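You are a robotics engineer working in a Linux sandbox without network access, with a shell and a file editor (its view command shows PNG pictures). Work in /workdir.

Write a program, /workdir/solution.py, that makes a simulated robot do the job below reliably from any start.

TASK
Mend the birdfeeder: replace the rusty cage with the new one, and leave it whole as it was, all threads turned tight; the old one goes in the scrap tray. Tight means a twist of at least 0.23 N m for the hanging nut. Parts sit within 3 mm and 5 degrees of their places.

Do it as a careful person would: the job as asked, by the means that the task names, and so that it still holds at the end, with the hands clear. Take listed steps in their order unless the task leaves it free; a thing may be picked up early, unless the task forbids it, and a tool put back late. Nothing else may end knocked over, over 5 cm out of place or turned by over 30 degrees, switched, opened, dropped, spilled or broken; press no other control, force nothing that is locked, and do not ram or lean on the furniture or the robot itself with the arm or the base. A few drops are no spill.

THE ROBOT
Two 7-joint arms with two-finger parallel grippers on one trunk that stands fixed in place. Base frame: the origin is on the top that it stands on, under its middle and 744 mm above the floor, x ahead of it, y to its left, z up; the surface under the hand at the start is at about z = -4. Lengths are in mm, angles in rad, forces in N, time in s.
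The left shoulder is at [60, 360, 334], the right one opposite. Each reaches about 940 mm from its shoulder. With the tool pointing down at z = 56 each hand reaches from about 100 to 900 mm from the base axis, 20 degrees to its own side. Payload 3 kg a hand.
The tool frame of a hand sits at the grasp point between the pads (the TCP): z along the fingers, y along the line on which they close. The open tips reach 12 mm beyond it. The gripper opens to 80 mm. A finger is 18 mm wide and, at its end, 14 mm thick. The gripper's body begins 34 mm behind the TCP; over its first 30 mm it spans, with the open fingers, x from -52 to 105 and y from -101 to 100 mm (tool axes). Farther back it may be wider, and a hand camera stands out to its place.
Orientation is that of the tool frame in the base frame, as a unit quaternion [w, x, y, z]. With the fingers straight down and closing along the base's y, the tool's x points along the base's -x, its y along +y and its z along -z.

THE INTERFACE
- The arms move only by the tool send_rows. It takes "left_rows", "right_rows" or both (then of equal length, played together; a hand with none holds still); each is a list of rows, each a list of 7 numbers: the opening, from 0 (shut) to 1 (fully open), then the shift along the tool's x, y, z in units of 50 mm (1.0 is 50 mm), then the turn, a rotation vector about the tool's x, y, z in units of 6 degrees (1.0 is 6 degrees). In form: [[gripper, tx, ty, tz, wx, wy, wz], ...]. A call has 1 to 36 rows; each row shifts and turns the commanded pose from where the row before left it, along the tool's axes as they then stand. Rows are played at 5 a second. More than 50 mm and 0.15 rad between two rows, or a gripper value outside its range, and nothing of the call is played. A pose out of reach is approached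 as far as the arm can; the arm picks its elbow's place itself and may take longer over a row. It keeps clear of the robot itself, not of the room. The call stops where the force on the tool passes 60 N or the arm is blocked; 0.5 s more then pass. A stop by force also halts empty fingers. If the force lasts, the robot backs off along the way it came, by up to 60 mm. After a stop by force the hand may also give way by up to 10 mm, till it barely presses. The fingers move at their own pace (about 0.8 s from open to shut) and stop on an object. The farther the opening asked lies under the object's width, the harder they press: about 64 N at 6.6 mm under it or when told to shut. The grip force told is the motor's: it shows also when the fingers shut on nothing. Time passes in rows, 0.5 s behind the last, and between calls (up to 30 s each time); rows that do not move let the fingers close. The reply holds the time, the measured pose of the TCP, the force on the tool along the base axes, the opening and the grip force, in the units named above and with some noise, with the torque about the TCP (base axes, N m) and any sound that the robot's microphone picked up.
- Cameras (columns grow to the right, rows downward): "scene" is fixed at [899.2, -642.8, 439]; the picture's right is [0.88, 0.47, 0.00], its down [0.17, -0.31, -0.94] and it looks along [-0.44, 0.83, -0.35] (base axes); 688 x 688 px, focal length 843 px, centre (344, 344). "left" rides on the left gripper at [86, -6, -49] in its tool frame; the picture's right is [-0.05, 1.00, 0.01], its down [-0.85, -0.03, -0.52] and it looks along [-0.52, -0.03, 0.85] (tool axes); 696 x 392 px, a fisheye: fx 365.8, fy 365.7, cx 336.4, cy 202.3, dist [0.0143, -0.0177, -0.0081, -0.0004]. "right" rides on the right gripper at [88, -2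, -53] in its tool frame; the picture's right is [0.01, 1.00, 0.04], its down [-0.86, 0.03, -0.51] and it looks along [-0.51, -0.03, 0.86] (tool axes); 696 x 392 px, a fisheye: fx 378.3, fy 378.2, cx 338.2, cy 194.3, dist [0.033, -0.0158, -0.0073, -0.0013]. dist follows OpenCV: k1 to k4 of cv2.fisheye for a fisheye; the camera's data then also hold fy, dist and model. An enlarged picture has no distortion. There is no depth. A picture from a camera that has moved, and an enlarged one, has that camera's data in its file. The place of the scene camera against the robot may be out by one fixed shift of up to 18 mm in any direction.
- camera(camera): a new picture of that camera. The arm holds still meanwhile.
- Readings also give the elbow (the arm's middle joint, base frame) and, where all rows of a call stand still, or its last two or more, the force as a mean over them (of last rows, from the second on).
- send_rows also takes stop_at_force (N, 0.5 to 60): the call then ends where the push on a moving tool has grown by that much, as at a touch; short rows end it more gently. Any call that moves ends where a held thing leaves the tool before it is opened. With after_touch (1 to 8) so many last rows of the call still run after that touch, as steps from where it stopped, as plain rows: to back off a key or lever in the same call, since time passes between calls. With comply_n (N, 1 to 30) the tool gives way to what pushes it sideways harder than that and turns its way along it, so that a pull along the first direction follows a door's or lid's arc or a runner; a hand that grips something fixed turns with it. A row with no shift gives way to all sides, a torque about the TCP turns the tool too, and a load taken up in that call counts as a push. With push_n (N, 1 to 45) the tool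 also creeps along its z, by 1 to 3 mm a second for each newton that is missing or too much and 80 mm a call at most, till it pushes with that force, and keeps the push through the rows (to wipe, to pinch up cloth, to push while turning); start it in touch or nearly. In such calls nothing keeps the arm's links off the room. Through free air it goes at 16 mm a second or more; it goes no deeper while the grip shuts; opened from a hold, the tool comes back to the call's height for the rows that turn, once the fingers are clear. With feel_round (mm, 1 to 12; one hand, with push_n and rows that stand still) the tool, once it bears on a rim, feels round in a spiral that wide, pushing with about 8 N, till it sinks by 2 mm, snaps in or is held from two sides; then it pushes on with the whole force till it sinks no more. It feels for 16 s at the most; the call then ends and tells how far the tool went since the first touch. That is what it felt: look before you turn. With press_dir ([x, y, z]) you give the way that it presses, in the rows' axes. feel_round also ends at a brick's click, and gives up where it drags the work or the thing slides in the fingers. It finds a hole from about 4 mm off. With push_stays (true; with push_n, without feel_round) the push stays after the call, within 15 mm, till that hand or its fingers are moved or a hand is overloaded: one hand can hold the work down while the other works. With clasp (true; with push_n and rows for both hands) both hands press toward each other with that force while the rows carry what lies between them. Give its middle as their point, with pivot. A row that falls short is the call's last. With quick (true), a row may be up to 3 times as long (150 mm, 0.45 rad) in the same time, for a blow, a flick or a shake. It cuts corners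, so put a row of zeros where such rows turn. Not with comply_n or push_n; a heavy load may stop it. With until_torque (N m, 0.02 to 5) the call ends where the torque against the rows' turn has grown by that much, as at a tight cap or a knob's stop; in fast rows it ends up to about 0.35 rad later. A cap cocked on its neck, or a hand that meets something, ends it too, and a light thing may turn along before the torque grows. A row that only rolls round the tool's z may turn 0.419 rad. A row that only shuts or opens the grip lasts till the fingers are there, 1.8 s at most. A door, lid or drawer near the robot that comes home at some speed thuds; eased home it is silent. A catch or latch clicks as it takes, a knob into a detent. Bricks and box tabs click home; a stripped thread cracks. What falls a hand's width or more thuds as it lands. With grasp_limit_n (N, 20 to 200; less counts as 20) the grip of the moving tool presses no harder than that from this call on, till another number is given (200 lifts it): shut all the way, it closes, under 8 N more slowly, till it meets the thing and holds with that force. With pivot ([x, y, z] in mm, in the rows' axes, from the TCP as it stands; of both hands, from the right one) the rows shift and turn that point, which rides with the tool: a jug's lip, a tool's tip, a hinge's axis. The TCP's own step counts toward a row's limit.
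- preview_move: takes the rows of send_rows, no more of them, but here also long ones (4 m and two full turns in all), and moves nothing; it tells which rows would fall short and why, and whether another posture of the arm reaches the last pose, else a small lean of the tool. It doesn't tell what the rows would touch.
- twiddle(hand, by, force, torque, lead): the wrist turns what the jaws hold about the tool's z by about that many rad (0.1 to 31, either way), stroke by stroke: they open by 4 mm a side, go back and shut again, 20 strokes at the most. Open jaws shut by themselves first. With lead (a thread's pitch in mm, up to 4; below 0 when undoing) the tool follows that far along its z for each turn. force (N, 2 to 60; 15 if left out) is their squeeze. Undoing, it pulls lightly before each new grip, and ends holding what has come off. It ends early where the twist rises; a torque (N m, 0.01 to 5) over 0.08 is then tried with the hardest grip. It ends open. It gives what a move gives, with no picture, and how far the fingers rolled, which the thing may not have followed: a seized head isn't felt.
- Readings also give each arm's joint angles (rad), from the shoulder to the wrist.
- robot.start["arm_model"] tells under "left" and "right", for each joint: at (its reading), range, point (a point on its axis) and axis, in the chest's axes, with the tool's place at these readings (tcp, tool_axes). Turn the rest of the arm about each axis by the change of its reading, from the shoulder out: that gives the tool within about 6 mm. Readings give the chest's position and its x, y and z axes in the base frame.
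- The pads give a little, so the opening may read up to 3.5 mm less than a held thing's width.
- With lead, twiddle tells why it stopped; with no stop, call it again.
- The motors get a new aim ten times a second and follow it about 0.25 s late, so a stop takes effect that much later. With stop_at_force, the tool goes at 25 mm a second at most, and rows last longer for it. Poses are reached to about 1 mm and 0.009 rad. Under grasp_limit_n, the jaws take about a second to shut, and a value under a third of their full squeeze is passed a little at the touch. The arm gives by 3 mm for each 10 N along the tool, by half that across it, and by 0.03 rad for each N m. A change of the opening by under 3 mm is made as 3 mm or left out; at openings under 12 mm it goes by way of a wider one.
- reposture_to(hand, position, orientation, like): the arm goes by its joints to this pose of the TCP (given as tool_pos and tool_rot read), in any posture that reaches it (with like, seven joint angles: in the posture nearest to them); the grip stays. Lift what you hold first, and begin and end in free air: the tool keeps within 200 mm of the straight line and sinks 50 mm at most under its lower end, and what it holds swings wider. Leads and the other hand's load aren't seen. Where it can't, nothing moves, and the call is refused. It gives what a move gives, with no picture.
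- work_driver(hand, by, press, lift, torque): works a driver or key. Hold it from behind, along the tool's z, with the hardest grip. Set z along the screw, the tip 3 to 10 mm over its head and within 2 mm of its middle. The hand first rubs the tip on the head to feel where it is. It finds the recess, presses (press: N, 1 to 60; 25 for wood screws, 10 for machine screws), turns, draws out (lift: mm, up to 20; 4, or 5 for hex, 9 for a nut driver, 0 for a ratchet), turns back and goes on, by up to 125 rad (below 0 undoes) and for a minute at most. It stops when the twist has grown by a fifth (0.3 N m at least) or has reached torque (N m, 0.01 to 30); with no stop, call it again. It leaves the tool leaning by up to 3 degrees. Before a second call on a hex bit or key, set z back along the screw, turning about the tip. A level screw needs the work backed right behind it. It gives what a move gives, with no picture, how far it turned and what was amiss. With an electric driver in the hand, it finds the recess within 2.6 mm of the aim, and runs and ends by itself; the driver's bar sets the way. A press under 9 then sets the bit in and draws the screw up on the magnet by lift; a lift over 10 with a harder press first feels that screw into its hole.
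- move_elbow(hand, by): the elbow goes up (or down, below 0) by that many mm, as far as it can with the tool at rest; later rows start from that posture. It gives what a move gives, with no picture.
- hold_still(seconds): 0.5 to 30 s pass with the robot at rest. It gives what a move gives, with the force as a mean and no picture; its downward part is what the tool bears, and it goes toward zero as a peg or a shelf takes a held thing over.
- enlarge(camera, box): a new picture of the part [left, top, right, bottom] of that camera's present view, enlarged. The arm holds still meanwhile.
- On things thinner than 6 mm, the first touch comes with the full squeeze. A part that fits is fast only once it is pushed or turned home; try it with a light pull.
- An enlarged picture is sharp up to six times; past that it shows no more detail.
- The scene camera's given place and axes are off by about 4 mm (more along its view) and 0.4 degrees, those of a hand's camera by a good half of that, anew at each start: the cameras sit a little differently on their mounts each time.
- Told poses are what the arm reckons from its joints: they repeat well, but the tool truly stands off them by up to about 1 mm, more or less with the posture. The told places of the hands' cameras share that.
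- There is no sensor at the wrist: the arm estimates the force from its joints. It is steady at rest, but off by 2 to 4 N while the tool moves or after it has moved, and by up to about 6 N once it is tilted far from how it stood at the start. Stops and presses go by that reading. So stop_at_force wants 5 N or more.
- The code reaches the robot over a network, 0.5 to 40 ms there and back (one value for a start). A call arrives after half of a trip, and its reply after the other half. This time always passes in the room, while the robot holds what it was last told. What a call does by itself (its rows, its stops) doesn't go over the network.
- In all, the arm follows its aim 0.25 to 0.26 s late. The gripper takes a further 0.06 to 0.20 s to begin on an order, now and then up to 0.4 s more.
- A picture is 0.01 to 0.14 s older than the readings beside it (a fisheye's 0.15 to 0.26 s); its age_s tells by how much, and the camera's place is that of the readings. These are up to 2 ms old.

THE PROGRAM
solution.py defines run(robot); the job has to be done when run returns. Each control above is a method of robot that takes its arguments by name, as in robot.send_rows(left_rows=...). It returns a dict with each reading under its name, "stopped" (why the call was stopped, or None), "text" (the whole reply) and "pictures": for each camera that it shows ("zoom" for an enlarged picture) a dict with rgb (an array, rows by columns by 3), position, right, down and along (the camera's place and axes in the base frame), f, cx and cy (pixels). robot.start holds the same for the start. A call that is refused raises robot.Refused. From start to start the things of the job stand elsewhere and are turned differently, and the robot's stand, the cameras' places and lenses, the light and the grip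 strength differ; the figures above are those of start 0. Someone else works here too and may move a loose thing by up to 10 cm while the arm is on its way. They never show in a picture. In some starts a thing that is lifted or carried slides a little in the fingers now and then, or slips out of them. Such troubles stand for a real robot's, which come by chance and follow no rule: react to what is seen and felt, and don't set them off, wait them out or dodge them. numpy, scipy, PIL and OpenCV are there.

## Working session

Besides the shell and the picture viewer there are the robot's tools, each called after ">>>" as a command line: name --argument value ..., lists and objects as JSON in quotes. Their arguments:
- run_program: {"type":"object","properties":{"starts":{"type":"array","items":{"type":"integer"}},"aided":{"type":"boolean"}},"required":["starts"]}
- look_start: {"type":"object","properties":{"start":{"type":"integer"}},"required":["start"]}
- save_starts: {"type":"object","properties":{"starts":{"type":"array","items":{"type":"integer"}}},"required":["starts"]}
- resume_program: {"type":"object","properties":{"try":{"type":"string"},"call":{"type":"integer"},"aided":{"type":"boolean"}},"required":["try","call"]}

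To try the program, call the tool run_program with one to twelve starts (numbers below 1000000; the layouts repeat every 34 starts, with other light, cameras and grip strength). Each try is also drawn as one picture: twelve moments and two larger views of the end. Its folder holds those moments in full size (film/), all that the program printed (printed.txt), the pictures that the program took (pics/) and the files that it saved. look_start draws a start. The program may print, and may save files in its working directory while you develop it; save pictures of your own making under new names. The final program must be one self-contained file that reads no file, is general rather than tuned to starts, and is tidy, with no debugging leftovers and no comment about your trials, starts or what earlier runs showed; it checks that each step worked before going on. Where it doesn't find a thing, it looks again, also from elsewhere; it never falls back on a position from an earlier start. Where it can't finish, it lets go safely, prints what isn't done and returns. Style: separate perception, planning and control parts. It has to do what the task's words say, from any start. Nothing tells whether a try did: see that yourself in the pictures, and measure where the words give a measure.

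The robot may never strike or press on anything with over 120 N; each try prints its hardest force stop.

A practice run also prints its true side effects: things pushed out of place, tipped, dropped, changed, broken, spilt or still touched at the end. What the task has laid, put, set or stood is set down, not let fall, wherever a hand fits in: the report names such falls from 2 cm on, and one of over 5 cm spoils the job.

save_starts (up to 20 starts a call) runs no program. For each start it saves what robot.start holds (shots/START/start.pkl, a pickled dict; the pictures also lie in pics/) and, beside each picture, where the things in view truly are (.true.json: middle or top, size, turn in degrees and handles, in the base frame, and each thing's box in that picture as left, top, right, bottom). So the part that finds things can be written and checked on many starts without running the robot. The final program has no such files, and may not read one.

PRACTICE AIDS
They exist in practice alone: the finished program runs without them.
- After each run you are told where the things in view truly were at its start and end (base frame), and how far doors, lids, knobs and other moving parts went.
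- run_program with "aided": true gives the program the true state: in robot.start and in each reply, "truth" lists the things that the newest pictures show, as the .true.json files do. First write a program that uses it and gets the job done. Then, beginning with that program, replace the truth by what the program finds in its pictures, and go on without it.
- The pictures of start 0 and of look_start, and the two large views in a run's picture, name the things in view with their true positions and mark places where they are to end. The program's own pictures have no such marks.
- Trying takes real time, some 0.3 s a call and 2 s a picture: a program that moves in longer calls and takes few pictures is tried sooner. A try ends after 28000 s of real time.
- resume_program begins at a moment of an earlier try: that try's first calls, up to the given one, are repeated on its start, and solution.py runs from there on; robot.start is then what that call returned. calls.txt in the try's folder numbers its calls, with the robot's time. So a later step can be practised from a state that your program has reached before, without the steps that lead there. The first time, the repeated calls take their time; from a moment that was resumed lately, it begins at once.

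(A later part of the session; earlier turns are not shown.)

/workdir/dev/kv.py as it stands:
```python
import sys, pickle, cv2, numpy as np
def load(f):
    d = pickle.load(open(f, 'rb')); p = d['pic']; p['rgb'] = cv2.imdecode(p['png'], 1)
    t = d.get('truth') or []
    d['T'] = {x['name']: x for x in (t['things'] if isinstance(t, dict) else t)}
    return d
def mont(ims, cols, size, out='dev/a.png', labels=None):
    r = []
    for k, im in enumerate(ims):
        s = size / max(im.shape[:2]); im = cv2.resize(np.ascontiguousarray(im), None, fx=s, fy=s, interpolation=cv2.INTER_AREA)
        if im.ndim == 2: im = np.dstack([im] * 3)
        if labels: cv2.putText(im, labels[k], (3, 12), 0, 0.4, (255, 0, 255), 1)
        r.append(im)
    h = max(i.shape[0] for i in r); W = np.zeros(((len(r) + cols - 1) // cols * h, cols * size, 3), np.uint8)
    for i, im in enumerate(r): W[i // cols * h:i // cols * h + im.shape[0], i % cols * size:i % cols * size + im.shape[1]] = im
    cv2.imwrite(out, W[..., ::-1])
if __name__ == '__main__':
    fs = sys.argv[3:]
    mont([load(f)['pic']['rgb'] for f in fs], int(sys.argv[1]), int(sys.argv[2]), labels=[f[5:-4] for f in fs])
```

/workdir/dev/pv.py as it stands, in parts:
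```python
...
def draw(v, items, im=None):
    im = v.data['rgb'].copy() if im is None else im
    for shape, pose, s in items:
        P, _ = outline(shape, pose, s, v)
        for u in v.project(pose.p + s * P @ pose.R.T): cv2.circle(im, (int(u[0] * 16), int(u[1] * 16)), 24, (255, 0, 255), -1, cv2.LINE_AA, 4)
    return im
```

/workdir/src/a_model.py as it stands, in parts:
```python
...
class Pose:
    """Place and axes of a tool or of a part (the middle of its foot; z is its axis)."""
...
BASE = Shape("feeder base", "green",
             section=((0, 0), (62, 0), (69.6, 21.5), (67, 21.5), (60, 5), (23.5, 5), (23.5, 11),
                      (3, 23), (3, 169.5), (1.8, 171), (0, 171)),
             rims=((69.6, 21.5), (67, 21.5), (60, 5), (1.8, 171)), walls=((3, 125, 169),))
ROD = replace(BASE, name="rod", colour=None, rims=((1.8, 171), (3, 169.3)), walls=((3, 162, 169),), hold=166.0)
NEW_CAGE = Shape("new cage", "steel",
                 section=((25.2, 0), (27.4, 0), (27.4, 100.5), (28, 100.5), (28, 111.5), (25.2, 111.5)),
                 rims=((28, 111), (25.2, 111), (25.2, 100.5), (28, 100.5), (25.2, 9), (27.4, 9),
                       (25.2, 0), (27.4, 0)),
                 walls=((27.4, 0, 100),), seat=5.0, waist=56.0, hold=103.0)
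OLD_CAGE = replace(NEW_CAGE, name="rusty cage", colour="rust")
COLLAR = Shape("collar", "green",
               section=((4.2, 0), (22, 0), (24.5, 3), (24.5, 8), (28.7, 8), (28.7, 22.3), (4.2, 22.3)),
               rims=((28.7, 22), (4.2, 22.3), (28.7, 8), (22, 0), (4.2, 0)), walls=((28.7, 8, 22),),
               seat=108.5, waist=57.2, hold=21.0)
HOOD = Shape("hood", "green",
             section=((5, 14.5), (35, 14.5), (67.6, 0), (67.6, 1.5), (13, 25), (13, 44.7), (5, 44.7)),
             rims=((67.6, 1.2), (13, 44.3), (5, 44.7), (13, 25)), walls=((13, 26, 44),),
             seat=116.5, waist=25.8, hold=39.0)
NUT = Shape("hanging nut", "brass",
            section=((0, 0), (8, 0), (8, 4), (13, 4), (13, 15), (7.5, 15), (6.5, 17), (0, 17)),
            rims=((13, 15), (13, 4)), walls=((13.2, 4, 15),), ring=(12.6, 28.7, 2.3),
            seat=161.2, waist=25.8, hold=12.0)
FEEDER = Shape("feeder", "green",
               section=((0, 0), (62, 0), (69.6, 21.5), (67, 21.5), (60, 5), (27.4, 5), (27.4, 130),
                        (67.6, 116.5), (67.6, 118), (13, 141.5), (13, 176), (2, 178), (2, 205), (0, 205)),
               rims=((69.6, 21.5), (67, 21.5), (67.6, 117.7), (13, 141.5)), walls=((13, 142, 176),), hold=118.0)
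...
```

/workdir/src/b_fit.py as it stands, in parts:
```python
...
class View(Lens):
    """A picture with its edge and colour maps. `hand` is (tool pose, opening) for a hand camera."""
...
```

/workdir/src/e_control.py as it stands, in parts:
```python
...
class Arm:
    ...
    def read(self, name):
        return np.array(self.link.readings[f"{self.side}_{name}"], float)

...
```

>>> run_program --starts '[1,4,8,14]' --aided true

```text
start 1: the program ran to its end; ended at 690 s after 516 calls; force stops 0; side effects: none; picture: runs/012_start1/film.png
truly, at the start (base frame, mm): feeder base middle [540.0, 56.0, 95.0], turned 136.0 degrees; new cage middle [531.0, 272.0, 65.0], turned -44.0 degrees; green hood middle [540.0, 56.0, 150.0], turned 136.0 degrees; hanging nut middle [540.0, 56.0, 196.0], turned 136.0 degrees; rusty cage middle [540.0, 56.0, 70.0], turned 136.0 degrees; feeder scrap top [418.0, -176.0, 12.0], turned 6.0 degrees; bird feeder leaflet middle [263.0, 176.0, 135.0], turned 93.0 degrees; scrap tray middle [418.0, -176.0, 22.0], turned 6.0 degrees; cork project board middle [414.0, 69.0, 3.0], turned 93.0 degrees
truly, at the end (base frame, mm): feeder base middle [483.0, 20.0, 95.0], turned 141.0 degrees; new cage middle [484.0, 20.0, 70.0], turned -52.0 degrees; green hood middle [483.0, 20.0, 150.0], turned 100.0 degrees; hanging nut middle [444.0, -93.0, 30.0], turned 53.0 degrees; rusty cage middle [416.0, -178.0, 69.0], turned 149.0 degrees; feeder scrap top [418.0, -176.0, 12.0], turned 6.0 degrees; cork project board middle [414.0, 69.0, 3.0], turned 93.0 degrees; scrap tray middle [418.0, -176.0, 22.0], turned 6.0 degrees; bird feeder leaflet middle [263.0, 176.0, 135.0], turned 93.0 degrees
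FAILED ~~~~~~^^^^^^^^^^^^^^^^^^^^^^^^^^^^^^^^^^^^
  File "solution.py", line 978, in measure
    raise Trouble(f"the {part.name} is not where it was")
<run_path>.Trouble: the hanging nut is not where it was

start 4: the program ran to its end; ended at 22 s after 21 calls; force stops 0; side effects: none; picture: runs/012_start4/film.png
truly, at the start (base frame, mm): feeder base middle [572.0, 47.0, 89.0], turned 62.0 degrees; new cage middle [519.0, 251.0, 59.0], turned 67.0 degrees; green hood middle [572.0, 47.0, 143.0], turned 62.0 degrees; hanging nut middle [572.0, 47.0, 189.0], turned 128.0 degrees; rusty cage middle [572.0, 47.0, 64.0], turned 62.0 degrees; feeder scrap top [417.0, -217.0, 6.0], turned 173.0 degrees; bird feeder leaflet middle [358.0, 175.0, 130.0], turned 76.0 degrees; scrap tray middle [417.0, -217.0, 17.0], turned 173.0 degrees; cork project board middle [469.0, 29.0, -2.0], turned 76.0 degrees
truly, at the end (base frame, mm): feeder base middle [572.0, 47.0, 89.0], turned 62.0 degrees; new cage middle [519.0, 251.0, 59.0], turned 67.0 degrees; green hood middle [572.0, 47.0, 143.0], turned 62.0 degrees; hanging nut middle [572.0, 47.0, 189.0], turned 128.0 degrees; rusty cage middle [572.0, 47.0, 64.0], turned 62.0 degrees; feeder scrap top [417.0, -217.0, 6.0], turned 173.0 degrees; cork project board middle [469.0, 29.0, -2.0], turned 76.0 degrees; bird feeder leaflet middle [358.0, 175.0, 130.0], turned 76.0 degrees; scrap tray middle [417.0, -217.0, 17.0], turned 173.0 degrees
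FAILED ry: r = f(*a, **k)
             ~^^^^^^^^^
  File "solution.py", line 1004, in calibrate_cameras
    raise Trouble("the feeder is not where it was")
<run_path>.Trouble: the feeder is not where it was

start 8: the program ran to its end; ended at 23 s after 21 calls; force stops 0; side effects: none; picture: runs/012_start8/film.png
truly, at the start (base frame, mm): feeder base middle [504.0, 52.0, 84.0], turned 71.0 degrees; new cage middle [429.0, 222.0, 55.0], turned 64.0 degrees; green hood middle [504.0, 52.0, 137.0], turned 71.0 degrees; hanging nut middle [504.0, 52.0, 182.0], turned 15.0 degrees; rusty cage middle [504.0, 52.0, 60.0], turned 71.0 degrees; feeder scrap top [426.0, -239.0, 4.0], turned -83.0 degrees; bird feeder leaflet middle [274.0, 172.0, 133.0], turned 86.0 degrees; cork project board middle [421.0, 43.0, -4.0], turned 86.0 degrees; scrap tray middle [426.0, -239.0, 15.0], turned -83.0 degrees
truly, at the end (base frame, mm): feeder base middle [504.0, 52.0, 84.0], turned 71.0 degrees; new cage middle [429.0, 222.0, 55.0], turned 64.0 degrees; green hood middle [504.0, 52.0, 137.0], turned 71.0 degrees; hanging nut middle [504.0, 52.0, 182.0], turned 15.0 degrees; rusty cage middle [504.0, 52.0, 60.0], turned 71.0 degrees; feeder scrap top [426.0, -239.0, 4.0], turned -83.0 degrees; cork project board middle [421.0, 43.0, -4.0], turned 86.0 degrees; bird feeder leaflet middle [274.0, 172.0, 133.0], turned 86.0 degrees; scrap tray middle [426.0, -239.0, 15.0], turned -83.0 degrees
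FAILED ry: r = f(*a, **k)
             ~^^^^^^^^^
  File "solution.py", line 1004, in calibrate_cameras
    raise Trouble("the feeder is not where it was")
<run_path>.Trouble: the feeder is not where it was

start 14: the program ran to its end; ended at 20 s after 17 calls; force stops 0; side effects: none; picture: runs/012_start14/film.png
truly, at the start (base frame, mm): feeder base middle [482.0, 106.0, 80.0], turned 55.0 degrees; new cage middle [514.0, 299.0, 53.0], turned -3.0 degrees; green hood middle [482.0, 106.0, 129.0], turned 55.0 degrees; hanging nut middle [482.0, 106.0, 169.0], turned 55.0 degrees; rusty cage middle [482.0, 106.0, 58.0], turned 55.0 degrees; feeder scrap top [394.0, -162.0, 6.0], turned 169.0 degrees; bird feeder leaflet middle [305.0, 222.0, 131.0], turned 75.0 degrees; scrap tray middle [394.0, -162.0, 17.0], turned 169.0 degrees
truly, at the end (base frame, mm): feeder base middle [482.0, 106.0, 80.0], turned 55.0 degrees; new cage middle [514.0, 299.0, 53.0], turned -3.0 degrees; green hood middle [482.0, 106.0, 129.0], turned 55.0 degrees; hanging nut middle [482.0, 106.0, 169.0], turned 55.0 degrees; rusty cage middle [482.0, 106.0, 58.0], turned 55.0 degrees; feeder scrap top [394.0, -162.0, 6.0], turned 169.0 degrees; cork project board middle [423.0, 73.0, -2.0], turned 75.0 degrees; bird feeder leaflet middle [305.0, 222.0, 131.0], turned 75.0 degrees; scrap tray middle [394.0, -162.0, 17.0], turned 169.0 degrees
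FAILED ry: r = f(*a, **k)
             ~^^^^^^^^^
  File "solution.py", line 1004, in calibrate_cameras
    raise Trouble("the feeder is not where it was")
<run_path>.Trouble: the feeder is not where it was
```

```bash
cd /workdir; grep -v "feeder v2\|grip_eye$" runs/012_start1/log.txt | sed 's/  */ /g; s/ lean 0.0//; s/ tilt 0//; s/hanging //' | cut -c1-150 | head -230; for k in 4 8 14; do grep "v1" runs/012_start$k/log.txt| sed 's/  */ /g; s/ lean 0.0//; s/ tilt 0//; s/hanging //' | cut -c1-120; done
```

```text
[0 0] > run
[0 0] > survey
[8 7] fit8 new cage v2 [529.8 270.5 8.9] q 0.80 err [-1.2 -1.5 1.3]
[8 7] fit9 new cage v2 [685.4 52. 13.2] q 0.18 err [ 154.4 -220. 5.6]
[8 7] fit10 new cage v2 [674.4 137.3 10.2] q 0.37 err [ 143.4 -134.7 2.6]
[8 7] > calibrate_cameras
[12 17] fit11 nut v1 [541.5 55.7 173.7] q 1.05 err [ 1.5 -0.3 0.2] yaw -1 by 136.0
[16 21] fit12 hood v1 [541. 56. 130.9] q 0.98 err [ 1. -0. 3.9]
[16 21] fit13 nut v1 [541.3 56.5 174.3] q 0.76 err [1.3 0.5 0.7] yaw 3 by 136.0
[21 24] fit14 hood v1 [540.9 55.8 131.5] q 0.99 err [ 0.9 -0.2 4.5]
[21 24] fit15 nut v1 [540.8 55.3 174.3] q 0.53 err [ 0.8 -0.7 0.7] yaw 0 by 136.0
[26 29] fit16 hood v1 [538.5 57.4 131.2] q 1.01 err [-1.5 1.4 4.2]
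[26 29] fit17 nut v1 [538.5 57.5 175.1] q 0.93 err [-1.5 1.5 1.6] yaw 0 by 136.0
[29 33] fit18 hood v1 [538.6 54.1 130.6] q 0.98 err [-1.4 -1.9 3.6]
[29 33] fit19 nut v1 [538.7 54.7 174.3] q 0.95 err [-1.3 -1.3 0.8] yaw -0 by 136.0
[32 37] fit20 hood v1 [542. 54.1 130.9] q 1.00 err [ 2. -1.9 3.9]
[32 37] fit21 nut v1 [541.7 54.5 175.3] q 0.85 err [ 1.7 -1.5 1.7] yaw 0 by 136.0
[32 37] < calibrate [-2. -0.8 2.5] 0.9988 [540.1 55.7 128.3 540.1 56. 172.4] 0.22 {'name': 'feeder base', 'centre': [540.0, 56.0, 95.0], 'size': [144.
[36 46] fit22 hood v1 [539.3 54.4 123.7] q 1.07 err [-0.7 -1.6 -3.3]
[36 46] > undo_nut
[42 54] fit23 nut v1 [539.6 56.8 173.6] q 1.14 err [-0.4 0.8 -0. ] yaw -0 by 136.0
[44 58] < grip_eye -0.68
[52 74] truth feeder base [540.0, 56.0, 95.0] -> [538.0, 63.0, 95.0]
[52 74] truth green hood [540.0, 56.0, 150.0] -> [538.0, 63.0, 150.0]
[52 74] truth nut [540.0, 56.0, 196.0] -> [538.0, 63.0, 196.0]
[52 74] truth rusty cage [540.0, 56.0, 70.0] -> [538.0, 63.0, 70.0]
[52 74] fit24 nut v1 [537.1 63.9 174.2] q 1.14 err [-0.9 0.9 0.6] yaw -1 by 139.0
[54 78] < grip_eye -0.06
[62 94] truth feeder base [538.0, 63.0, 95.0] -> [528.0, 56.0, 95.0]
[62 94] truth green hood [538.0, 63.0, 150.0] -> [528.0, 56.0, 150.0]
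[62 94] truth nut [538.0, 63.0, 196.0] -> [528.0, 56.0, 197.0]
[62 94] truth rusty cage [538.0, 63.0, 70.0] -> [528.0, 56.0, 70.0]
[62 94] fit25 nut v1 [527.2 57. 174.5] q 1.12 err [-0.8 1. -0. ] yaw 0 by 142.0
[64 98] < grip_eye 0.28
[72 114] truth feeder base [528.0, 56.0, 95.0] -> [518.0, 49.0, 95.0]
[72 114] truth green hood [528.0, 56.0, 150.0] -> [518.0, 49.0, 150.0]
[72 114] truth nut [528.0, 56.0, 197.0] -> [518.0, 49.0, 197.0]
[72 114] truth rusty cage [528.0, 56.0, 70.0] -> [517.0, 49.0, 70.0]
[72 114] fit26 nut v1 [517. 49.9 174.5] q 1.14 err [-1. 0.9 -0. ] yaw 0 by 145.0
[74 118] < grip_eye 0.28
[82 134] truth feeder base [518.0, 49.0, 95.0] -> [508.0, 43.0, 95.0]
[82 134] truth green hood [518.0, 49.0, 150.0] -> [508.0, 43.0, 150.0]
[82 134] truth nut [518.0, 49.0, 197.0] -> [508.0, 43.0, 198.0]
[82 134] truth rusty cage [517.0, 49.0, 70.0] -> [508.0, 43.0, 70.0]
[82 134] fit27 nut v1 [507.4 43.3 175.1] q 1.13 err [-0.6 0.3 -0.5] yaw 0 by 147.0
[84 138] < grip_eye 0.86
[92 154] truth feeder base [508.0, 43.0, 95.0] -> [499.0, 36.0, 95.0]
[92 154] truth green hood [508.0, 43.0, 150.0] -> [499.0, 36.0, 150.0]
[92 154] truth nut [508.0, 43.0, 198.0] -> [499.0, 36.0, 198.0]
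[92 154] truth rusty cage [508.0, 43.0, 70.0] -> [499.0, 35.0, 70.0]
[92 154] fit28 nut v1 [498.4 35.9 175.8] q 1.13 err [-0.6 -0.1 0.2] yaw 0 by 148.0
[94 158] < grip_eye 1.55
[103 169] fit29 nut v1 [496.4 35.1 176.7] q 1.13 err [-0.6 1.1 0.1] yaw 0 by 148.0
[105 173] < grip_eye 2.46
[115 185] fit30 nut v1 [493.8 34.1 177.3] q 1.14 err [-1.2 1.1 0.7] yaw 0 by 148.0
[117 189] < grip_eye 3.07
[126 200] truth feeder base [495.0, 33.0, 95.0] -> [491.0, 32.0, 95.0]
[126 200] truth green hood [495.0, 33.0, 150.0] -> [491.0, 32.0, 150.0]
[126 200] truth nut [495.0, 33.0, 199.0] -> [491.0, 32.0, 200.0]
[126 200] truth rusty cage [495.0, 33.0, 70.0] -> [491.0, 32.0, 70.0]
[126 200] fit31 nut v1 [491.1 32.5 177.3] q 1.14 err [ 0.1 0.5 -0.3] yaw 0 by 148.0
[128 204] < grip_eye 3.0
[137 215] fit32 nut v1 [490. 29.7 177.9] q 1.12 err [0. 0.7 0.3] yaw 0 by 146.0
[139 219] < grip_eye 3.64
[149 231] fit33 nut v1 [487.6 28.9 178.7] q 1.13 err [-0.4 0.9 0.1] yaw 1 by 145.0
[151 235] < grip_eye 4.45
[160 246] fit34 nut v1 [484.8 27.8 179.3] q 1.13 err [-0.2 0.8 -0.3] yaw 0 by 147.0
[162 250] < grip_eye 5.02
[171 261] truth green hood [486.0, 27.0, 150.0] -> [482.0, 26.0, 150.0]
[171 261] fit35 nut v1 [481.3 26.8 179.9] q 1.13 err [-0.7 0.8 0.3] yaw 1 by 148.0
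[173 264] < grip_eye 5.64
[182 276] truth feeder base [482.0, 26.0, 95.0] -> [478.0, 25.0, 95.0]
[182 276] truth green hood [482.0, 26.0, 150.0] -> [478.0, 25.0, 150.0]
[182 276] truth nut [482.0, 26.0, 202.0] -> [478.0, 25.0, 203.0]
[182 276] truth rusty cage [482.0, 26.0, 70.0] -> [478.0, 25.0, 70.0]
[182 276] fit36 nut v1 [477.5 26.1 180. ] q 1.13 err [-0.5 1.1 -0.5] yaw 0 by 147.0
[184 279] < grip_eye 5.78
[193 290] fit37 nut v1 [475.8 24.6 179.7] q 1.12 err [-0.2 0.6 -0.9] yaw 1 by 147.0
[195 294] < grip_eye 5.42
[204 306] fit38 nut v1 [473.5 23.3 180.4] q 1.12 err [-0.5 0.3 -0.2] yaw 1 by 147.0
[206 309] < grip_eye 6.1
[215 320] fit39 nut v1 [470.5 22.7 180.4] q 1.12 err [-0.5 0.7 -0.2] yaw 1 by 147.0
[217 324] < grip_eye 6.12
[226 336] truth rusty cage [472.0, 23.0, 70.0] -> [468.0, 22.0, 70.0]
[226 336] fit40 nut v1 [467.1 22.5 179.9] q 1.14 err [ 0.1 0.5 -0.6] yaw 1 by 149.0
[228 340] < grip_eye 5.69
[232 346] > park nut
[232 346] > survey
[239 357] fit42 new cage v2 [530.8 270.3 5. ] q 0.80 err [-0.2 -1.7 -2.7]
[239 357] < plan_parking [ 596. -180. 8.5] right
[239 357] < plan_parking [588. 160. 8.5] left
[239 357] < plan_parking [568. -96. 8.5] right
[239 357] > pick nut
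[245 364] fit43 nut v1 [464.5 20.9 180.4] q 1.11 err [-0.5 0.9 -0.2] yaw 0 by 149.0
[249 368] fit44 nut v1 [464.6 20.6 181. ] q 1.06 err [-0.4 0.6 0.4] yaw 4 by 149.0
[252 372] > check_hold
[254 373] fit45 nut v1 [465. 20.8 200.1] lean 0.6 q 1.02 err [0.1 1. 0.5] yaw 2 by 149.0
[254 373] fit46 nut v1 [465.4 20.8 199.7] lean 0.5 q 1.01 err [0.6 0.8 0.1] yaw 5 by 149.0
[254 373] > set_down
[254 373] > lower
[257 380] > check_hold
[259 381] truth nut [465.0, 20.0, 222.0] -> [569.0, -96.0, 46.0] tilt 1
[259 381] fit47 nut v1 [568.1 -95.4 23.5] lean 0.7 q 1.01 err [-0.6 0.7 -0.1] tilt 1 yaw 2 by 149.0
[259 381] fit48 nut v1 [567.9 -93.2 21.1] lean 3.5 q 1.03 err [-0.6 4. -2.6] tilt 1 yaw 1 by 149.0
[262 385] < lower -1.85
[262 385] > let_go
[266 389] fit49 nut v1 [568.3 -97.5 6.5] lean 1.4 q 1.14 err [-0.8 1. -1.1] yaw 1 by 149.0
[266 389] > park hood
[266 389] > survey
[273 397] fit51 new cage v2 [530.6 270.6 4.4] q 0.81 err [-0.4 -1.4 -3.2]
[273 397] fit52 nut v2 [569.4 -99.9 5.8] lean 1.4 q 0.76 err [ 0.3 -1.4 -1.8] yaw -4 by 149.0
[273 397] < plan_parking [ 600. -204. 8.5] right
[273 397] < plan_parking [588. 160. 8.5] left
[273 397] > pick hood
[278 405] fit53 hood v1 [465.5 21. 127.5] q 0.95 err [-0.5 -0. 0.5]
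[282 410] fit54 hood v1 [465.3 20.9 127.5] q 0.82 err [-0.7 -0.1 0.4]
[285 414] > check_hold
[287 415] fit55 hood v1 [464.9 20.7 199. ] lean 0.3 q 0.86 err [-0.2 -0.2 1. ]
[287 415] fit56 hood v1 [464.9 20.7 199. ] lean 0.3 q 0.86 err [-0.2 -0.2 1. ]
[287 415] > set_down
[287 415] > lower
[290 420] > check_hold
[292 421] truth green hood [465.0, 21.0, 221.0] -> [589.0, 159.0, 46.0]
[292 421] fit57 hood v1 [588.7 159.9 24. ] lean 0.1 q 0.89 err [-0.3 0.9 0.9]
[292 421] fit58 hood v1 [588.7 159.9 24. ] lean 0.1 q 0.89 err [-0.3 0.9 0.9]
[295 425] < lower 0.2
[295 425] > let_go
[299 428] fit59 hood v1 [588.4 159.9 6.9] lean 0.6 q 0.99 err [-0.3 1. -1.1]
[299 428] > park collar
[299 428] > survey
[306 435] fit60 feeder base v2 [465.4 20. 3. ] q 0.70 err [ 0.4 -1. -4.1]
[306 435] fit61 new cage v2 [530.5 270.6 4.7] q 0.80 err [-0.5 -1.4 -2.9]
[306 435] fit62 hood v2 [588.7 158. 6.6] lean 0.6 q 0.90 err [-0. -1. -1.5]
[306 435] fit63 nut v2 [ 568.9 -100.2 6.4] lean 1.4 q 0.80 err [-0.1 -1.7 -1.2] yaw -2 by 149.0
[306 435] < plan_parking [ 596. -192. 8.5] right
[306 435] > pick collar
[312 444] fit64 collar v1 [466.3 20.4 118.4] q 1.03 err [ 0.3 -0.6 -0.1]
[316 449] fit65 collar v1 [466.3 20.8 118.7] q 0.95 err [ 0.3 -0.2 0.2]
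[319 454] > check_hold
[321 455] fit66 collar v1 [464.6 20.5 196.4] lean 0.7 q 0.88 err [-0.2 0.5 -3.2] tilt 1
[321 455] fit67 collar v1 [464.8 21.5 195.5] lean 3.2 q 0.90 err [-0. 0.9 -4.1] tilt 1
[321 455] > set_down
[321 455] > lower
[324 460] > check_hold
[326 460] truth green collar [465.0, 20.0, 211.0] -> [597.0, -192.0, 39.0] tilt 3
[326 460] fit68 collar v1 [ 597.2 -191.2 23.2] lean 0.5 q 0.91 err [ 0.3 0.7 -4.4] tilt 3
[326 460] fit69 collar v1 [ 597.2 -191.2 23.2] lean 0.5 q 0.90 err [ 0.3 0.7 -4.4] tilt 3
[329 465] < lower -2.62
[329 465] > let_go
[333 468] fit70 collar v1 [ 597.2 -192.5 6.5] lean 1.2 q 1.09 err [ 0.4 -0.6 -1. ]
[333 468] > scrap rusty cage
[333 468] > pick rusty cage
[338 474] fit71 rusty cage v1 [466. 20.5 12.9] q 0.98 err [-1. -0.5 0.2]
[342 478] fit72 rusty cage v1 [466.4 21.1 13. ] q 0.71 err [-0.6 0.1 0.3]
[345 485] > check_hold
[347 486] fit73 rusty cage v1 [465.1 18.9 198.2] lean 0.3 q 0.72 err [-0.6 0.1 -1.5]
[347 486] fit74 rusty cage v1 [465.1 19. 198.2] lean 0.3 q 0.72 err [-0.6 0.1 -1.4]
[351 491] truth rusty cage [466.0, 19.0, 257.0] -> [376.0, -360.0, 262.0]
[351 491] > set_down
[351 491] > lower
[353 493] > check_hold
[355 494] truth rusty cage [376.0, -360.0, 262.0] -> [417.0, -180.0, 85.0]
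[355 494] fit75 rusty cage v1 [ 417.1 -180.3 26.9] lean 0.2 q 0.80 err [-0. -0.3 -0.7]
[355 494] fit76 rusty cage v1 [ 417.1 -180.3 27. ] lean 0.2 q 0.80 err [-0. -0.3 -0.7]
[358 498] < lower -1.6
[358 498] > let_go
[362 502] fit77 rusty cage v1 [ 415.8 -177.9 11.4] lean 0.1 q 1.02 err [-0.2 0.2 -0.3]
[362 502] > survey
[368 508] fit78 feeder base v2 [465.8 19.5 2.7] q 0.82 err [-0.2 -0.5 -4.3]
[368 508] fit79 new cage v2 [530.8 270.6 4.3] q 0.80 err [-0.2 -1.4 -3.4]
[368 508] fit80 rusty cage v2 [ 416.9 -178.7 11.6] lean 0.1 q 0.74 err [ 0.9 -0.6 -0.1]
[368 508] fit81 hood v2 [588.9 158.1 6.2] lean 0.6 q 0.89 err [ 0.2 -0.9 -1.8]
[368 508] fit82 collar v2 [ 597.3 -194.7 5.7] lean 1.2 q 0.88 err [ 0.5 -2.8 -1.8]
[368 508] fit83 nut v2 [ 569.4 -100.3 5.9] lean 1.4 q 0.78 err [ 0.4 -1.8 -1.7] yaw -3 by 149.0
[368 508] > fit_on new cage
[368 508] > pick new cage
[373 516] fit84 new cage v1 [530.3 272.1 6.3] q 1.07 err [-0.7 0.1 -1.4]
[377 522] fit85 new cage v1 [530.3 272.2 6.7] q 0.86 err [-0.7 0.2 -1. ]
[380 526] > check_hold
[382 527] fit86 new cage v1 [529.1 272.2 31.1] lean 0.2 q 0.83 err [-1. 0.4 -0.6]
[382 527] fit87 new cage v1 [529.1 272.2 31. ] lean 0.2 q 0.83 err [-1. 0.4 -0.6]
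[382 527] > find_rod
[386 530] truth new cage [530.0, 272.0, 89.0] -> [475.0, 164.0, 262.0]
[386 530] fit88 feeder base v1 [465.9 20.3 7.3] q 0.77 err [-0.1 0.3 0.3]
[386 530] > lower
[388 533] > check_hold
[390 534] truth new cage [475.0, 164.0, 262.0] -> [466.0, 20.0, 257.0]
[390 534] fit89 new cage v1 [466.2 20.3 198.3] lean 0.3 q 0.84 err [-0.1 0.5 -1.4]
[390 534] fit90 new cage v1 [466.2 20.3 198.3] lean 0.3 q 0.84 err [-0.1 0.5 -1.4]
[396 551] < lower -1.82
[396 551] > let_go
[400 555] fit91 new cage v1 [467. 20.6 11.5] lean 0.6 q 0.94 err [ 0. 1. -1.2]
[400 555] > survey
[407 562] fit92 feeder base v2 [466.3 19.1 1.6] q 0.66 err [-0.7 -0.9 -5.5]
[407 562] fit93 rusty cage v2 [ 416.8 -178.8 11.8] lean 0.1 q 0.73 err [ 0.8 -0.7 0.2]
[407 562] fit94 hood v2 [588.8 157.9 6.4] lean 0.6 q 0.89 err [ 0.1 -1.1 -1.6]
[407 562] fit95 collar v2 [ 597.3 -194.7 5.9] lean 1.2 q 0.89 err [ 0.4 -2.9 -1.6]
[407 562] fit96 nut v2 [ 569.1 -100.6 5.9] lean 1.4 q 0.79 err [ 0.1 -2.1 -1.7] yaw -1 by 149.0
[407 562] > fit_on collar
[407 562] > pick collar
[412 569] fit97 collar v1 [ 597.3 -192.6 6.6] lean 1.2 q 1.05 err [ 0.5 -0.7 -0.9]
[416 574] fit98 collar v1 [ 597.4 -192.3 7.3] lean 1.2 q 0.93 err [ 0.6 -0.4 -0.3]
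[419 578] > check_hold
[421 579] fit99 collar v1 [ 597.7 -192.3 32.4] lean 1.3 q 0.91 err [-0.1 -0.4 -0.1]
[421 579] fit100 collar v1 [ 596.9 -191.5 31.8] lean 3.9 q 0.89 err [-0.6 -0.1 -0.8]
[421 579] > find_rod
[425 583] truth green collar [598.0, -192.0, 44.0] -> [442.0, -121.0, 214.0] tilt 1
[425 583] fit101 feeder base v1 [466. 19.1 6.3] q 0.66 err [-1. -0.9 -0.7]
[425 583] > lower
[427 585] > check_hold
[429 586] truth green collar [442.0, -121.0, 214.0] -> [466.0, 20.0, 208.0] tilt 1
[429 586] fit102 collar v1 [466.2 19.8 196.7] lean 0.7 q 0.91 err [ 0.1 -0.3 0.1] tilt 1
[429 586] fit103 collar v1 [466.1 19.7 196.6] lean 0.4 q 0.91 err [ 0. -0.3 0.1] tilt 1
[434 597] < lower -0.59
[434 597] > let_go
[438 600] fit104 collar v1 [466.1 18.7 118. ] lean 2.5 q 1.08 err [-0.5 -0. -0.6]
[438 600] > survey
[445 608] fit105 feeder base v2 [466.5 17.7 3.9] q 0.74 err [ 0.5 -1.3 -3.2]
[445 608] fit106 rusty cage v2 [ 417.4 -178.4 13.2] lean 0.1 q 0.74 err [ 1.4 -0.3 1.5]
[445 608] fit107 hood v2 [588.6 157.1 7.6] lean 0.6 q 0.89 err [-0.2 -1.9 -0.4]
[445 608] fit108 nut v2 [ 568.6 -100.8 7.2] lean 1.4 q 0.77 err [-0.4 -2.4 -0.4] yaw 0 by 149.0
[445 608] > fit_on hood
[445 608] > pick hood
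[450 616] fit109 hood v1 [588.4 159.5 6.8] lean 0.6 q 0.94 err [-0.4 0.6 -1.2]
[454 621] fit110 hood v1 [588.2 159.7 6.8] lean 0.6 q 0.83 err [-0.5 0.7 -1.2]
[457 625] > check_hold
[459 626] fit111 hood v1 [587.8 159.5 33.7] lean 0.3 q 0.87 err [-0.3 0.5 0.7]
[459 626] fit112 hood v1 [587.8 159.5 33.7] lean 0.3 q 0.87 err [-0.3 0.5 0.7]
[459 626] > find_rod
[463 629] truth green hood [588.0, 159.0, 56.0] -> [474.0, 161.0, 224.0]
[12 16] fit11 nut v1 [569.3 46.7 163.8] q 1.03 err [-2.7 -0.3 -3. ] yaw 0 by 62.0
[16 19] fit12 hood v1 [569. 47.1 120.8] q 0.98 err [-3. 0.1 0.5]
[16 19] fit13 nut v1 [572.5 48. 156.3] q 0.71 err [ 0.5 1. -10.5] yaw -17 by 62.0
[21 22] fit14 hood v1 [569.1 47.5 121. ] q 1.01 err [-2.9 0.5 0.7]
[21 22] fit15 nut v1 [569.5 46.4 164.6] q 0.00 err [-2.5 -0.6 -2.3] yaw 1 by 62.0
[12 16] fit11 nut v1 [503.3 54.4 155.1] q 1.01 err [-0.7 2.4 -5.1] yaw 0 by 71.0
[16 19] fit12 hood v1 [504. 55. 112.5] q 1.02 err [-0. 3. -2.2]
[16 19] fit13 nut v1 [503.1 55. 158.9] q 0.72 err [-0.9 3. -1.3] yaw 0 by 71.0
[21 23] fit14 hood v1 [503.2 54.3 112.3] q 1.04 err [-0.8 2.3 -2.4]
[21 23] fit15 nut v1 [503.5 54.1 155.9] q 0.00 err [-0.5 2.1 -4.3] yaw 1 by 71.0
[12 16] fit11 nut v1 [484.2 103. 150.3] q 0.98 err [ 2.2 -3. 1.2] yaw -1 by 55.0
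[17 20] fit12 hood v1 [483.8 102.9 113.5] q 0.98 err [ 1.8 -3.1 4.9]
[17 20] fit13 nut v1 [484.5 102.7 151.1] q 0.00 err [ 2.5 -3.3 1.9] yaw 0 by 55.0
```

```bash
cd /workdir && sed -n '/fit113/,$p' runs/012_start1/log.txt | sed 's/  */ /g; s/ lean 0.0//; s/ tilt 0//; s/hanging //' | cut -c1-130 | grep "^\[" | head -50; sed -n '/^40 /,/^64 /p;/^104 /,/^116 /p' runs/012_start1/moves.txt | cut -c1-150 | sed 's/ None//; s/, /,/g'
```

```text
[463 629] fit113 feeder base v1 [466.6 17.9 6.2] q 0.56 err [ 0.6 -1.1 -0.8]
[463 629] > lower
[465 631] > check_hold
[467 632] truth green hood [474.0, 161.0, 224.0] -> [467.0, 17.0, 205.0]
[467 632] fit114 hood v1 [466.7 17.3 182.8] lean 0.2 q 0.87 err [-0.2 0.4 0.8]
[467 632] fit115 hood v1 [466.7 17.3 182.9] lean 0.2 q 0.87 err [-0.2 0.4 0.8]
[472 642] < lower 0.16
[472 642] > let_go
[476 646] fit116 hood v1 [466.9 16.7 126.1] lean 0.8 q 0.97 err [-0.9 -0.1 -0.9]
[476 646] > survey
[482 652] fit117 feeder v2 [467.4 15.6 7.9] q 0.88 err [ 0.4 -1.4 0.9]
[482 652] fit118 rusty cage v2 [ 416.7 -178.9 11.8] lean 0.1 q 0.72 err [ 0.7 -0.8 0.1]
[482 652] fit119 nut v2 [ 569.2 -100.3 5.8] lean 1.4 q 0.78 err [ 0.1 -1.9 -1.8] yaw -3 by 149.0
[482 652] > fit_on nut
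[482 652] > pick nut
[488 660] fit120 nut v1 [568.5 -98.3 7.4] lean 1.4 q 1.12 err [-0.5 0.2 -0.2] yaw -1 by 149.0
[492 665] fit121 nut v1 [568.2 -96.6 6.9] lean 1.4 q 1.06 err [-0.8 1.9 -0.7] yaw 2 by 149.0
[495 669] > check_hold
[497 670] fit122 nut v1 [568.9 -94.3 30.4] lean 1.5 q 1.05 err [-0.6 4.3 -3.2] yaw 1 by 149.0
[497 670] fit123 nut v1 [569. -90.7 26.3] lean 3.9 q 1.08 err [-0.3 9.8 -7.3] yaw 1 by 149.0
[497 670] > find_rod
[501 675] truth nut [569.0, -99.0, 56.0] -> [476.0, 13.0, 235.0] tilt 4
[501 675] fit124 hood v1 [467.6 16.5 127.7] lean 0.8 q 0.84 err [-0.2 -0.3 0.6]
[503 676] fit125 rod v1 [468.1 16.5 8.1] q 0.66 err [ 1.1 -0.5 1.1]
[503 676] > lower
[505 677] > check_hold
[507 678] fit126 nut v1 [466.1 16.6 196.3] lean 2.3 q 1.03 err [-11.8 4. -8.3] tilt 4 yaw 4 by 149.0
[507 678] fit127 nut v1 [465.5 17. 195.7] lean 3.3 q 1.03 err [-12.7 4.3 -8.9] tilt 4 yaw 2 by 149.0
[509 681] < lower -3.39
[512 687] > let_go
[513 688] text ['heard: thud']
[516 690] truth feeder base [467.0, 17.0, 95.0] -> [483.0, 20.0, 95.0]
[516 690] truth new cage [468.0, 17.0, 70.0] -> [484.0, 20.0, 70.0]
[516 690] truth green hood [468.0, 17.0, 150.0] -> [483.0, 20.0, 150.0]
[516 690] truth nut [477.0, 13.0, 227.0] -> [444.0, -93.0, 30.0]
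[516 690] fit128 nut v1 [478.7 9.8 167.2] lean 2.2 q 0.12 err [ 34.7 103.7 159.6] yaw -74 by 141.0
[516 690] ! let_go Trouble('the nut is not where it was')
[516 690] ! fit_on Trouble('the nut is not where it was')
[516 690] ! run Trouble('the nut is not where it was')
[516 690] Traceback (most recent call last):
[516 690] END cpu 32
40 53.8 right 1 {} [540.3,55.9,243.0] [0.0,-0.5,0.3] [0.02,-0.05,0.1] 44.0 0.1
41 54.5 right 1 {} [540.3,56.0,243.3] [0.1,-0.5,0.3] [0.02,-0.05,0.1] 44.0 0.0
43 56.8 right 8 {'stop_at_force': 10.0} [539.8,56.3,203.5] [0.5,0.7,0.3] [-0.11,-0.02,0.2] 44.0 0.0
44 58.4 right 2 {} [539.8,56.2,203.4] [0.6,0.7,0.3] [-0.08,-0.01,0.23] 4.5 33.1
45 60.1 right 6 {'push_n': 45} [539.7,56.2,203.3] [-1.9,-1.4,44.5] [-0.14,0.19,0.13] 4.5 33.3
46 64.2 right 18 {'push_n': 45} [540.5,55.8,203.7] [3.4,-1.4,47.3] [-0.22,0.15,0.07] 4.6 32.5
47 66.6 right 9 {'push_n': 1} [532.8,48.5,203.8] [1.7,2.2,1.7] [-0.1,0.03,0.09] 4.5 33.3
48 67.9 right 2 {} [533.0,47.9,203.7] [1.8,2.2,2.8] [-0.08,0.18,0.08] 43.7 1.2
49 68.7 right 1 {} [533.6,47.5,242.3] [0.8,-1.1,-0.8] [-0.01,-0.02,0.14] 43.5 0.1
50 73.8 right 23 {} [539.2,57.1,243.6] [1.4,-0.7,-1.1] [0.02,0.13,-0.08] 43.5 0.2
51 74.5 right 1 {} [539.4,57.1,243.3] [1.2,-0.8,-1.3] [0.1,0.18,-0.02] 43.5 0.1
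53 76.9 right 8 {'stop_at_force': 10.0} [536.9,63.2,204.8] [0.3,0.9,0.2] [-0.14,-0.04,0.11] 43.5 0.1
54 78.2 right 2 {} [536.9,63.3,204.9] [0.5,0.8,0.3] [-0.09,-0.03,0.13] 4.5 33.4
55 80.0 right 6 {'push_n': 45} [536.7,63.2,204.7] [0.3,-0.4,44.8] [-0.17,0.51,0.1] 4.6 33.0
56 83.8 right 16 {'push_n': 45} [538.1,63.0,205.0] [6.8,-1.8,43.1] [-0.12,-0.02,0.08] 4.5 33.6
57 86.1 right 9 {'push_n': 1} [528.8,56.1,205.1] [0.4,0.6,0.6] [-0.04,-0.32,-0.02] 4.5 32.9
58 87.5 right 2 {} [528.4,56.5,204.7] [0.9,-0.3,0.2] [0.03,0.06,-0.03] 44.5 0.0
59 88.2 right 1 {} [528.5,56.4,244.7] [0.4,-0.2,-1.0] [0.05,-0.02,0.06] 44.5 0.1
60 93.3 right 23 {} [537.2,63.6,243.5] [0.3,0.1,0.2] [-0.12,-0.07,0.16] 44.5 0.1
61 94.1 right 1 {} [537.1,63.6,243.6] [0.3,0.1,0.1] [-0.13,-0.09,0.12] 44.5 0.1
63 96.6 right 9 {'stop_at_force': 10.0} [527.0,56.6,204.9] [0.2,-0.1,0.2] [-0.11,0.03,0.04] 44.5 0.0
64 98.2 right 2 {} [526.6,56.7,205.0] [0.4,0.1,0.2] [-0.13,0.06,0.01] 4.5 33.1
104 171.8 right 8 {'stop_at_force': 10.0} [496.7,35.3,206.8] [0.5,0.3,0.1] [-0.08,0.06,0.07] 43.5 0.1
105 173.1 right 2 {} [496.8,35.3,206.7] [0.2,0.5,0.0] [-0.1,-0.02,-0.01] 4.5 33.5
106 174.0 right 2 {'push_n': 10} [496.8,35.3,206.6] [-1.4,-0.5,12.1] [-0.12,0.1,-0.01] 4.5 33.5
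107 176.7 right 8 {'push_n': 10} [496.4,35.3,207.3] [1.2,-0.6,12.0] [-0.01,0.21,0.16] 4.5 32.5
108 178.3 right 5 {'push_n': 1} [494.8,33.4,207.5] [0.8,-0.1,3.1] [0.11,0.09,0.15] 4.5 32.9
109 179.6 right 2 {} [494.7,33.5,206.4] [0.9,0.0,-0.2] [-0.04,0.04,0.08] 44.5 0.0
110 180.8 right 3 {} [494.6,33.4,247.3] [0.2,0.1,0.2] [-0.08,-0.08,-0.08] 44.5 0.0
111 182.9 right 8 {} [495.3,33.6,247.6] [0.5,0.3,-0.5] [-0.23,0.08,0.04] 44.5 0.1
112 183.6 right 1 {} [496.3,35.2,246.9] [0.3,0.3,-0.3] [-0.11,0.0,0.0] 44.5 0.1
113 184.4 right 1 {} [496.3,35.1,246.7] [0.3,0.3,-0.3] [-0.11,0.0,-0.01] 44.5 0.0
114 185.1 right 1 {} [496.3,35.1,246.7] [0.3,0.3,-0.3] [-0.1,-0.01,-0.01] 44.5 0.1
116 187.4 right 8 {'stop_at_force': 10.0} [493.6,33.8,207.0] [0.9,0.2,-0.8] [-0.04,-0.04,0.12] 44.5 0.0
```

View /workdir/runs/012_start1/film.png

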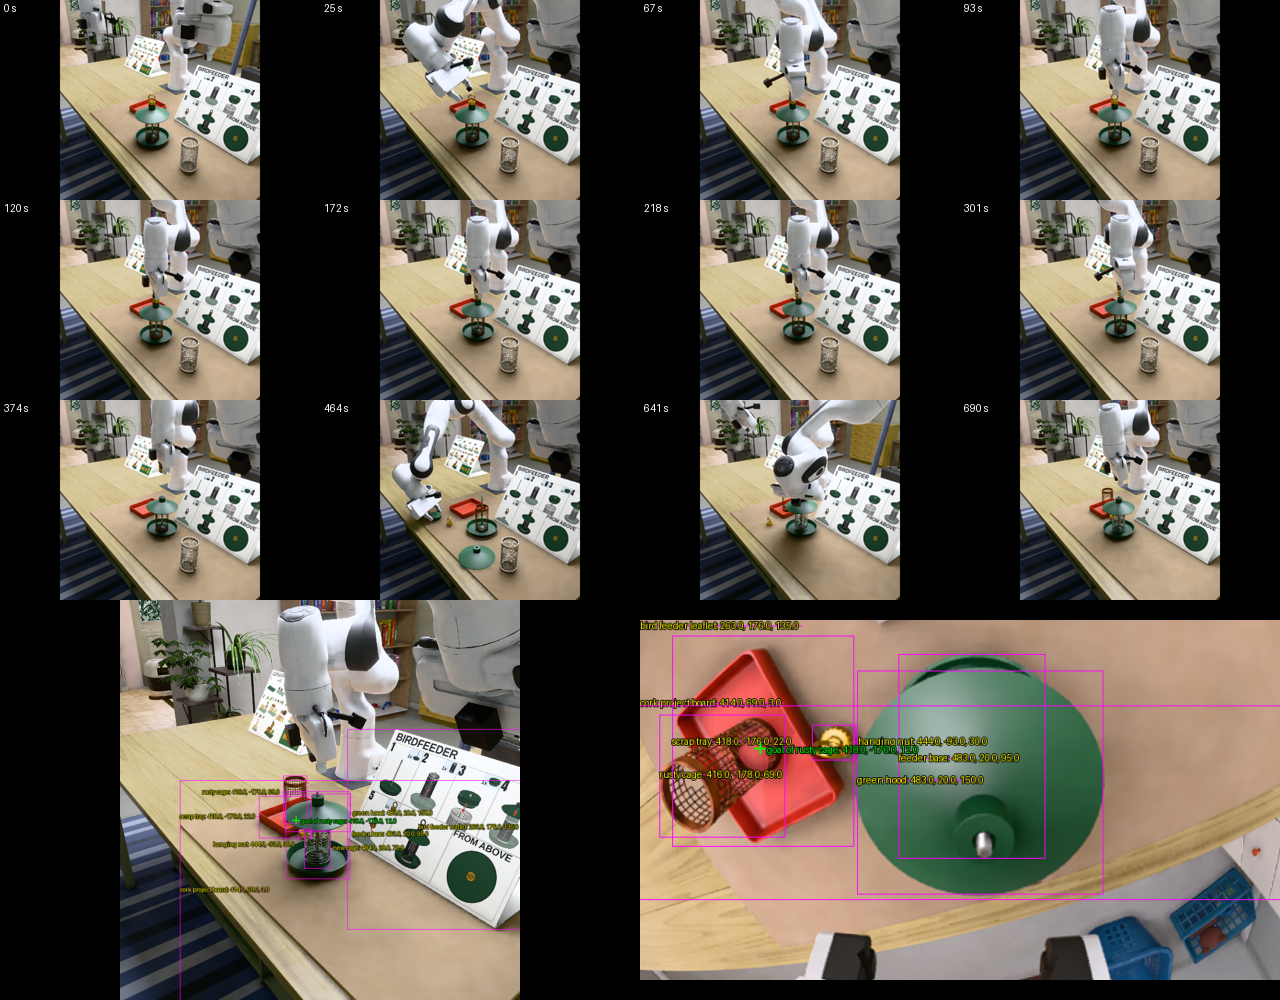

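```bash
cd /workdir && cat >> dev/pv.py <<'E'
SH = {s.name: s for s in (BASE, ROD, NEW_CAGE, OLD_CAGE, COLLAR, HOOD, NUT, FEEDER)}
def notes(run):
    out = {}
    with open(f'runs/{run}/notes.pkl', 'rb') as f:
        while True:
            try: n = pickle.load(f)
            except EOFError: return out
            n['run'] = run; n['pose'] = Pose(*n['pose']); n['guess'] = Pose(*n['guess']); n['name'] = n['shape']['name']; out[n['i']] = n
def nviews(n):
    V = []
    for v in n['views']:
        d = dict(v['data']); d['rgb'] = np.array(Image.open(glob.glob(f"runs/{n['run']}/pics/{d['call']:03d}_*.png")[0]).convert('RGB'))
        V.append(View(d, v['eye'] - d['position'], v['hand'] and (Pose(*v['hand'][:2]), v['hand'][2])))
    return V
def nshape(n): return replace(SH[n['name']], cover=n['shape']['cover'])
E
cat > dev/nv.py <<'E'
# usage: nv.py cols size run fit fit ... [run fit ...]
exec(open('dev/pv.py').read())
ims=[];L=[]
for a in sys.argv[3:]:
    if 'start' in a: N=notes(a); continue
    n=N[int(a)]
    for v in nviews(n): ims.append(draw(v,[(nshape(n),n['pose'],n['scale'])])); L.append(f"{n['run']} {a}")
mont(ims,int(sys.argv[1]),int(sys.argv[2]),labels=L)
E
ls runs/012_start1/pics | wc -l; python3 dev/nv.py 3 620 012_start1 23 45 125 66 88 113
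```

```text
180Traceback (most recent call last):
  File "/workdir/dev/nv.py", line 7, in <module>
    for v in nviews(n): ims.append(draw(v,[(nshape(n),n['pose'],n['scale'])])); L.append(f"{n['run']} {a}")
             ~~~~~~^^^
  File "<string>", line 35, in nviews
IndexError: list index out of range
```

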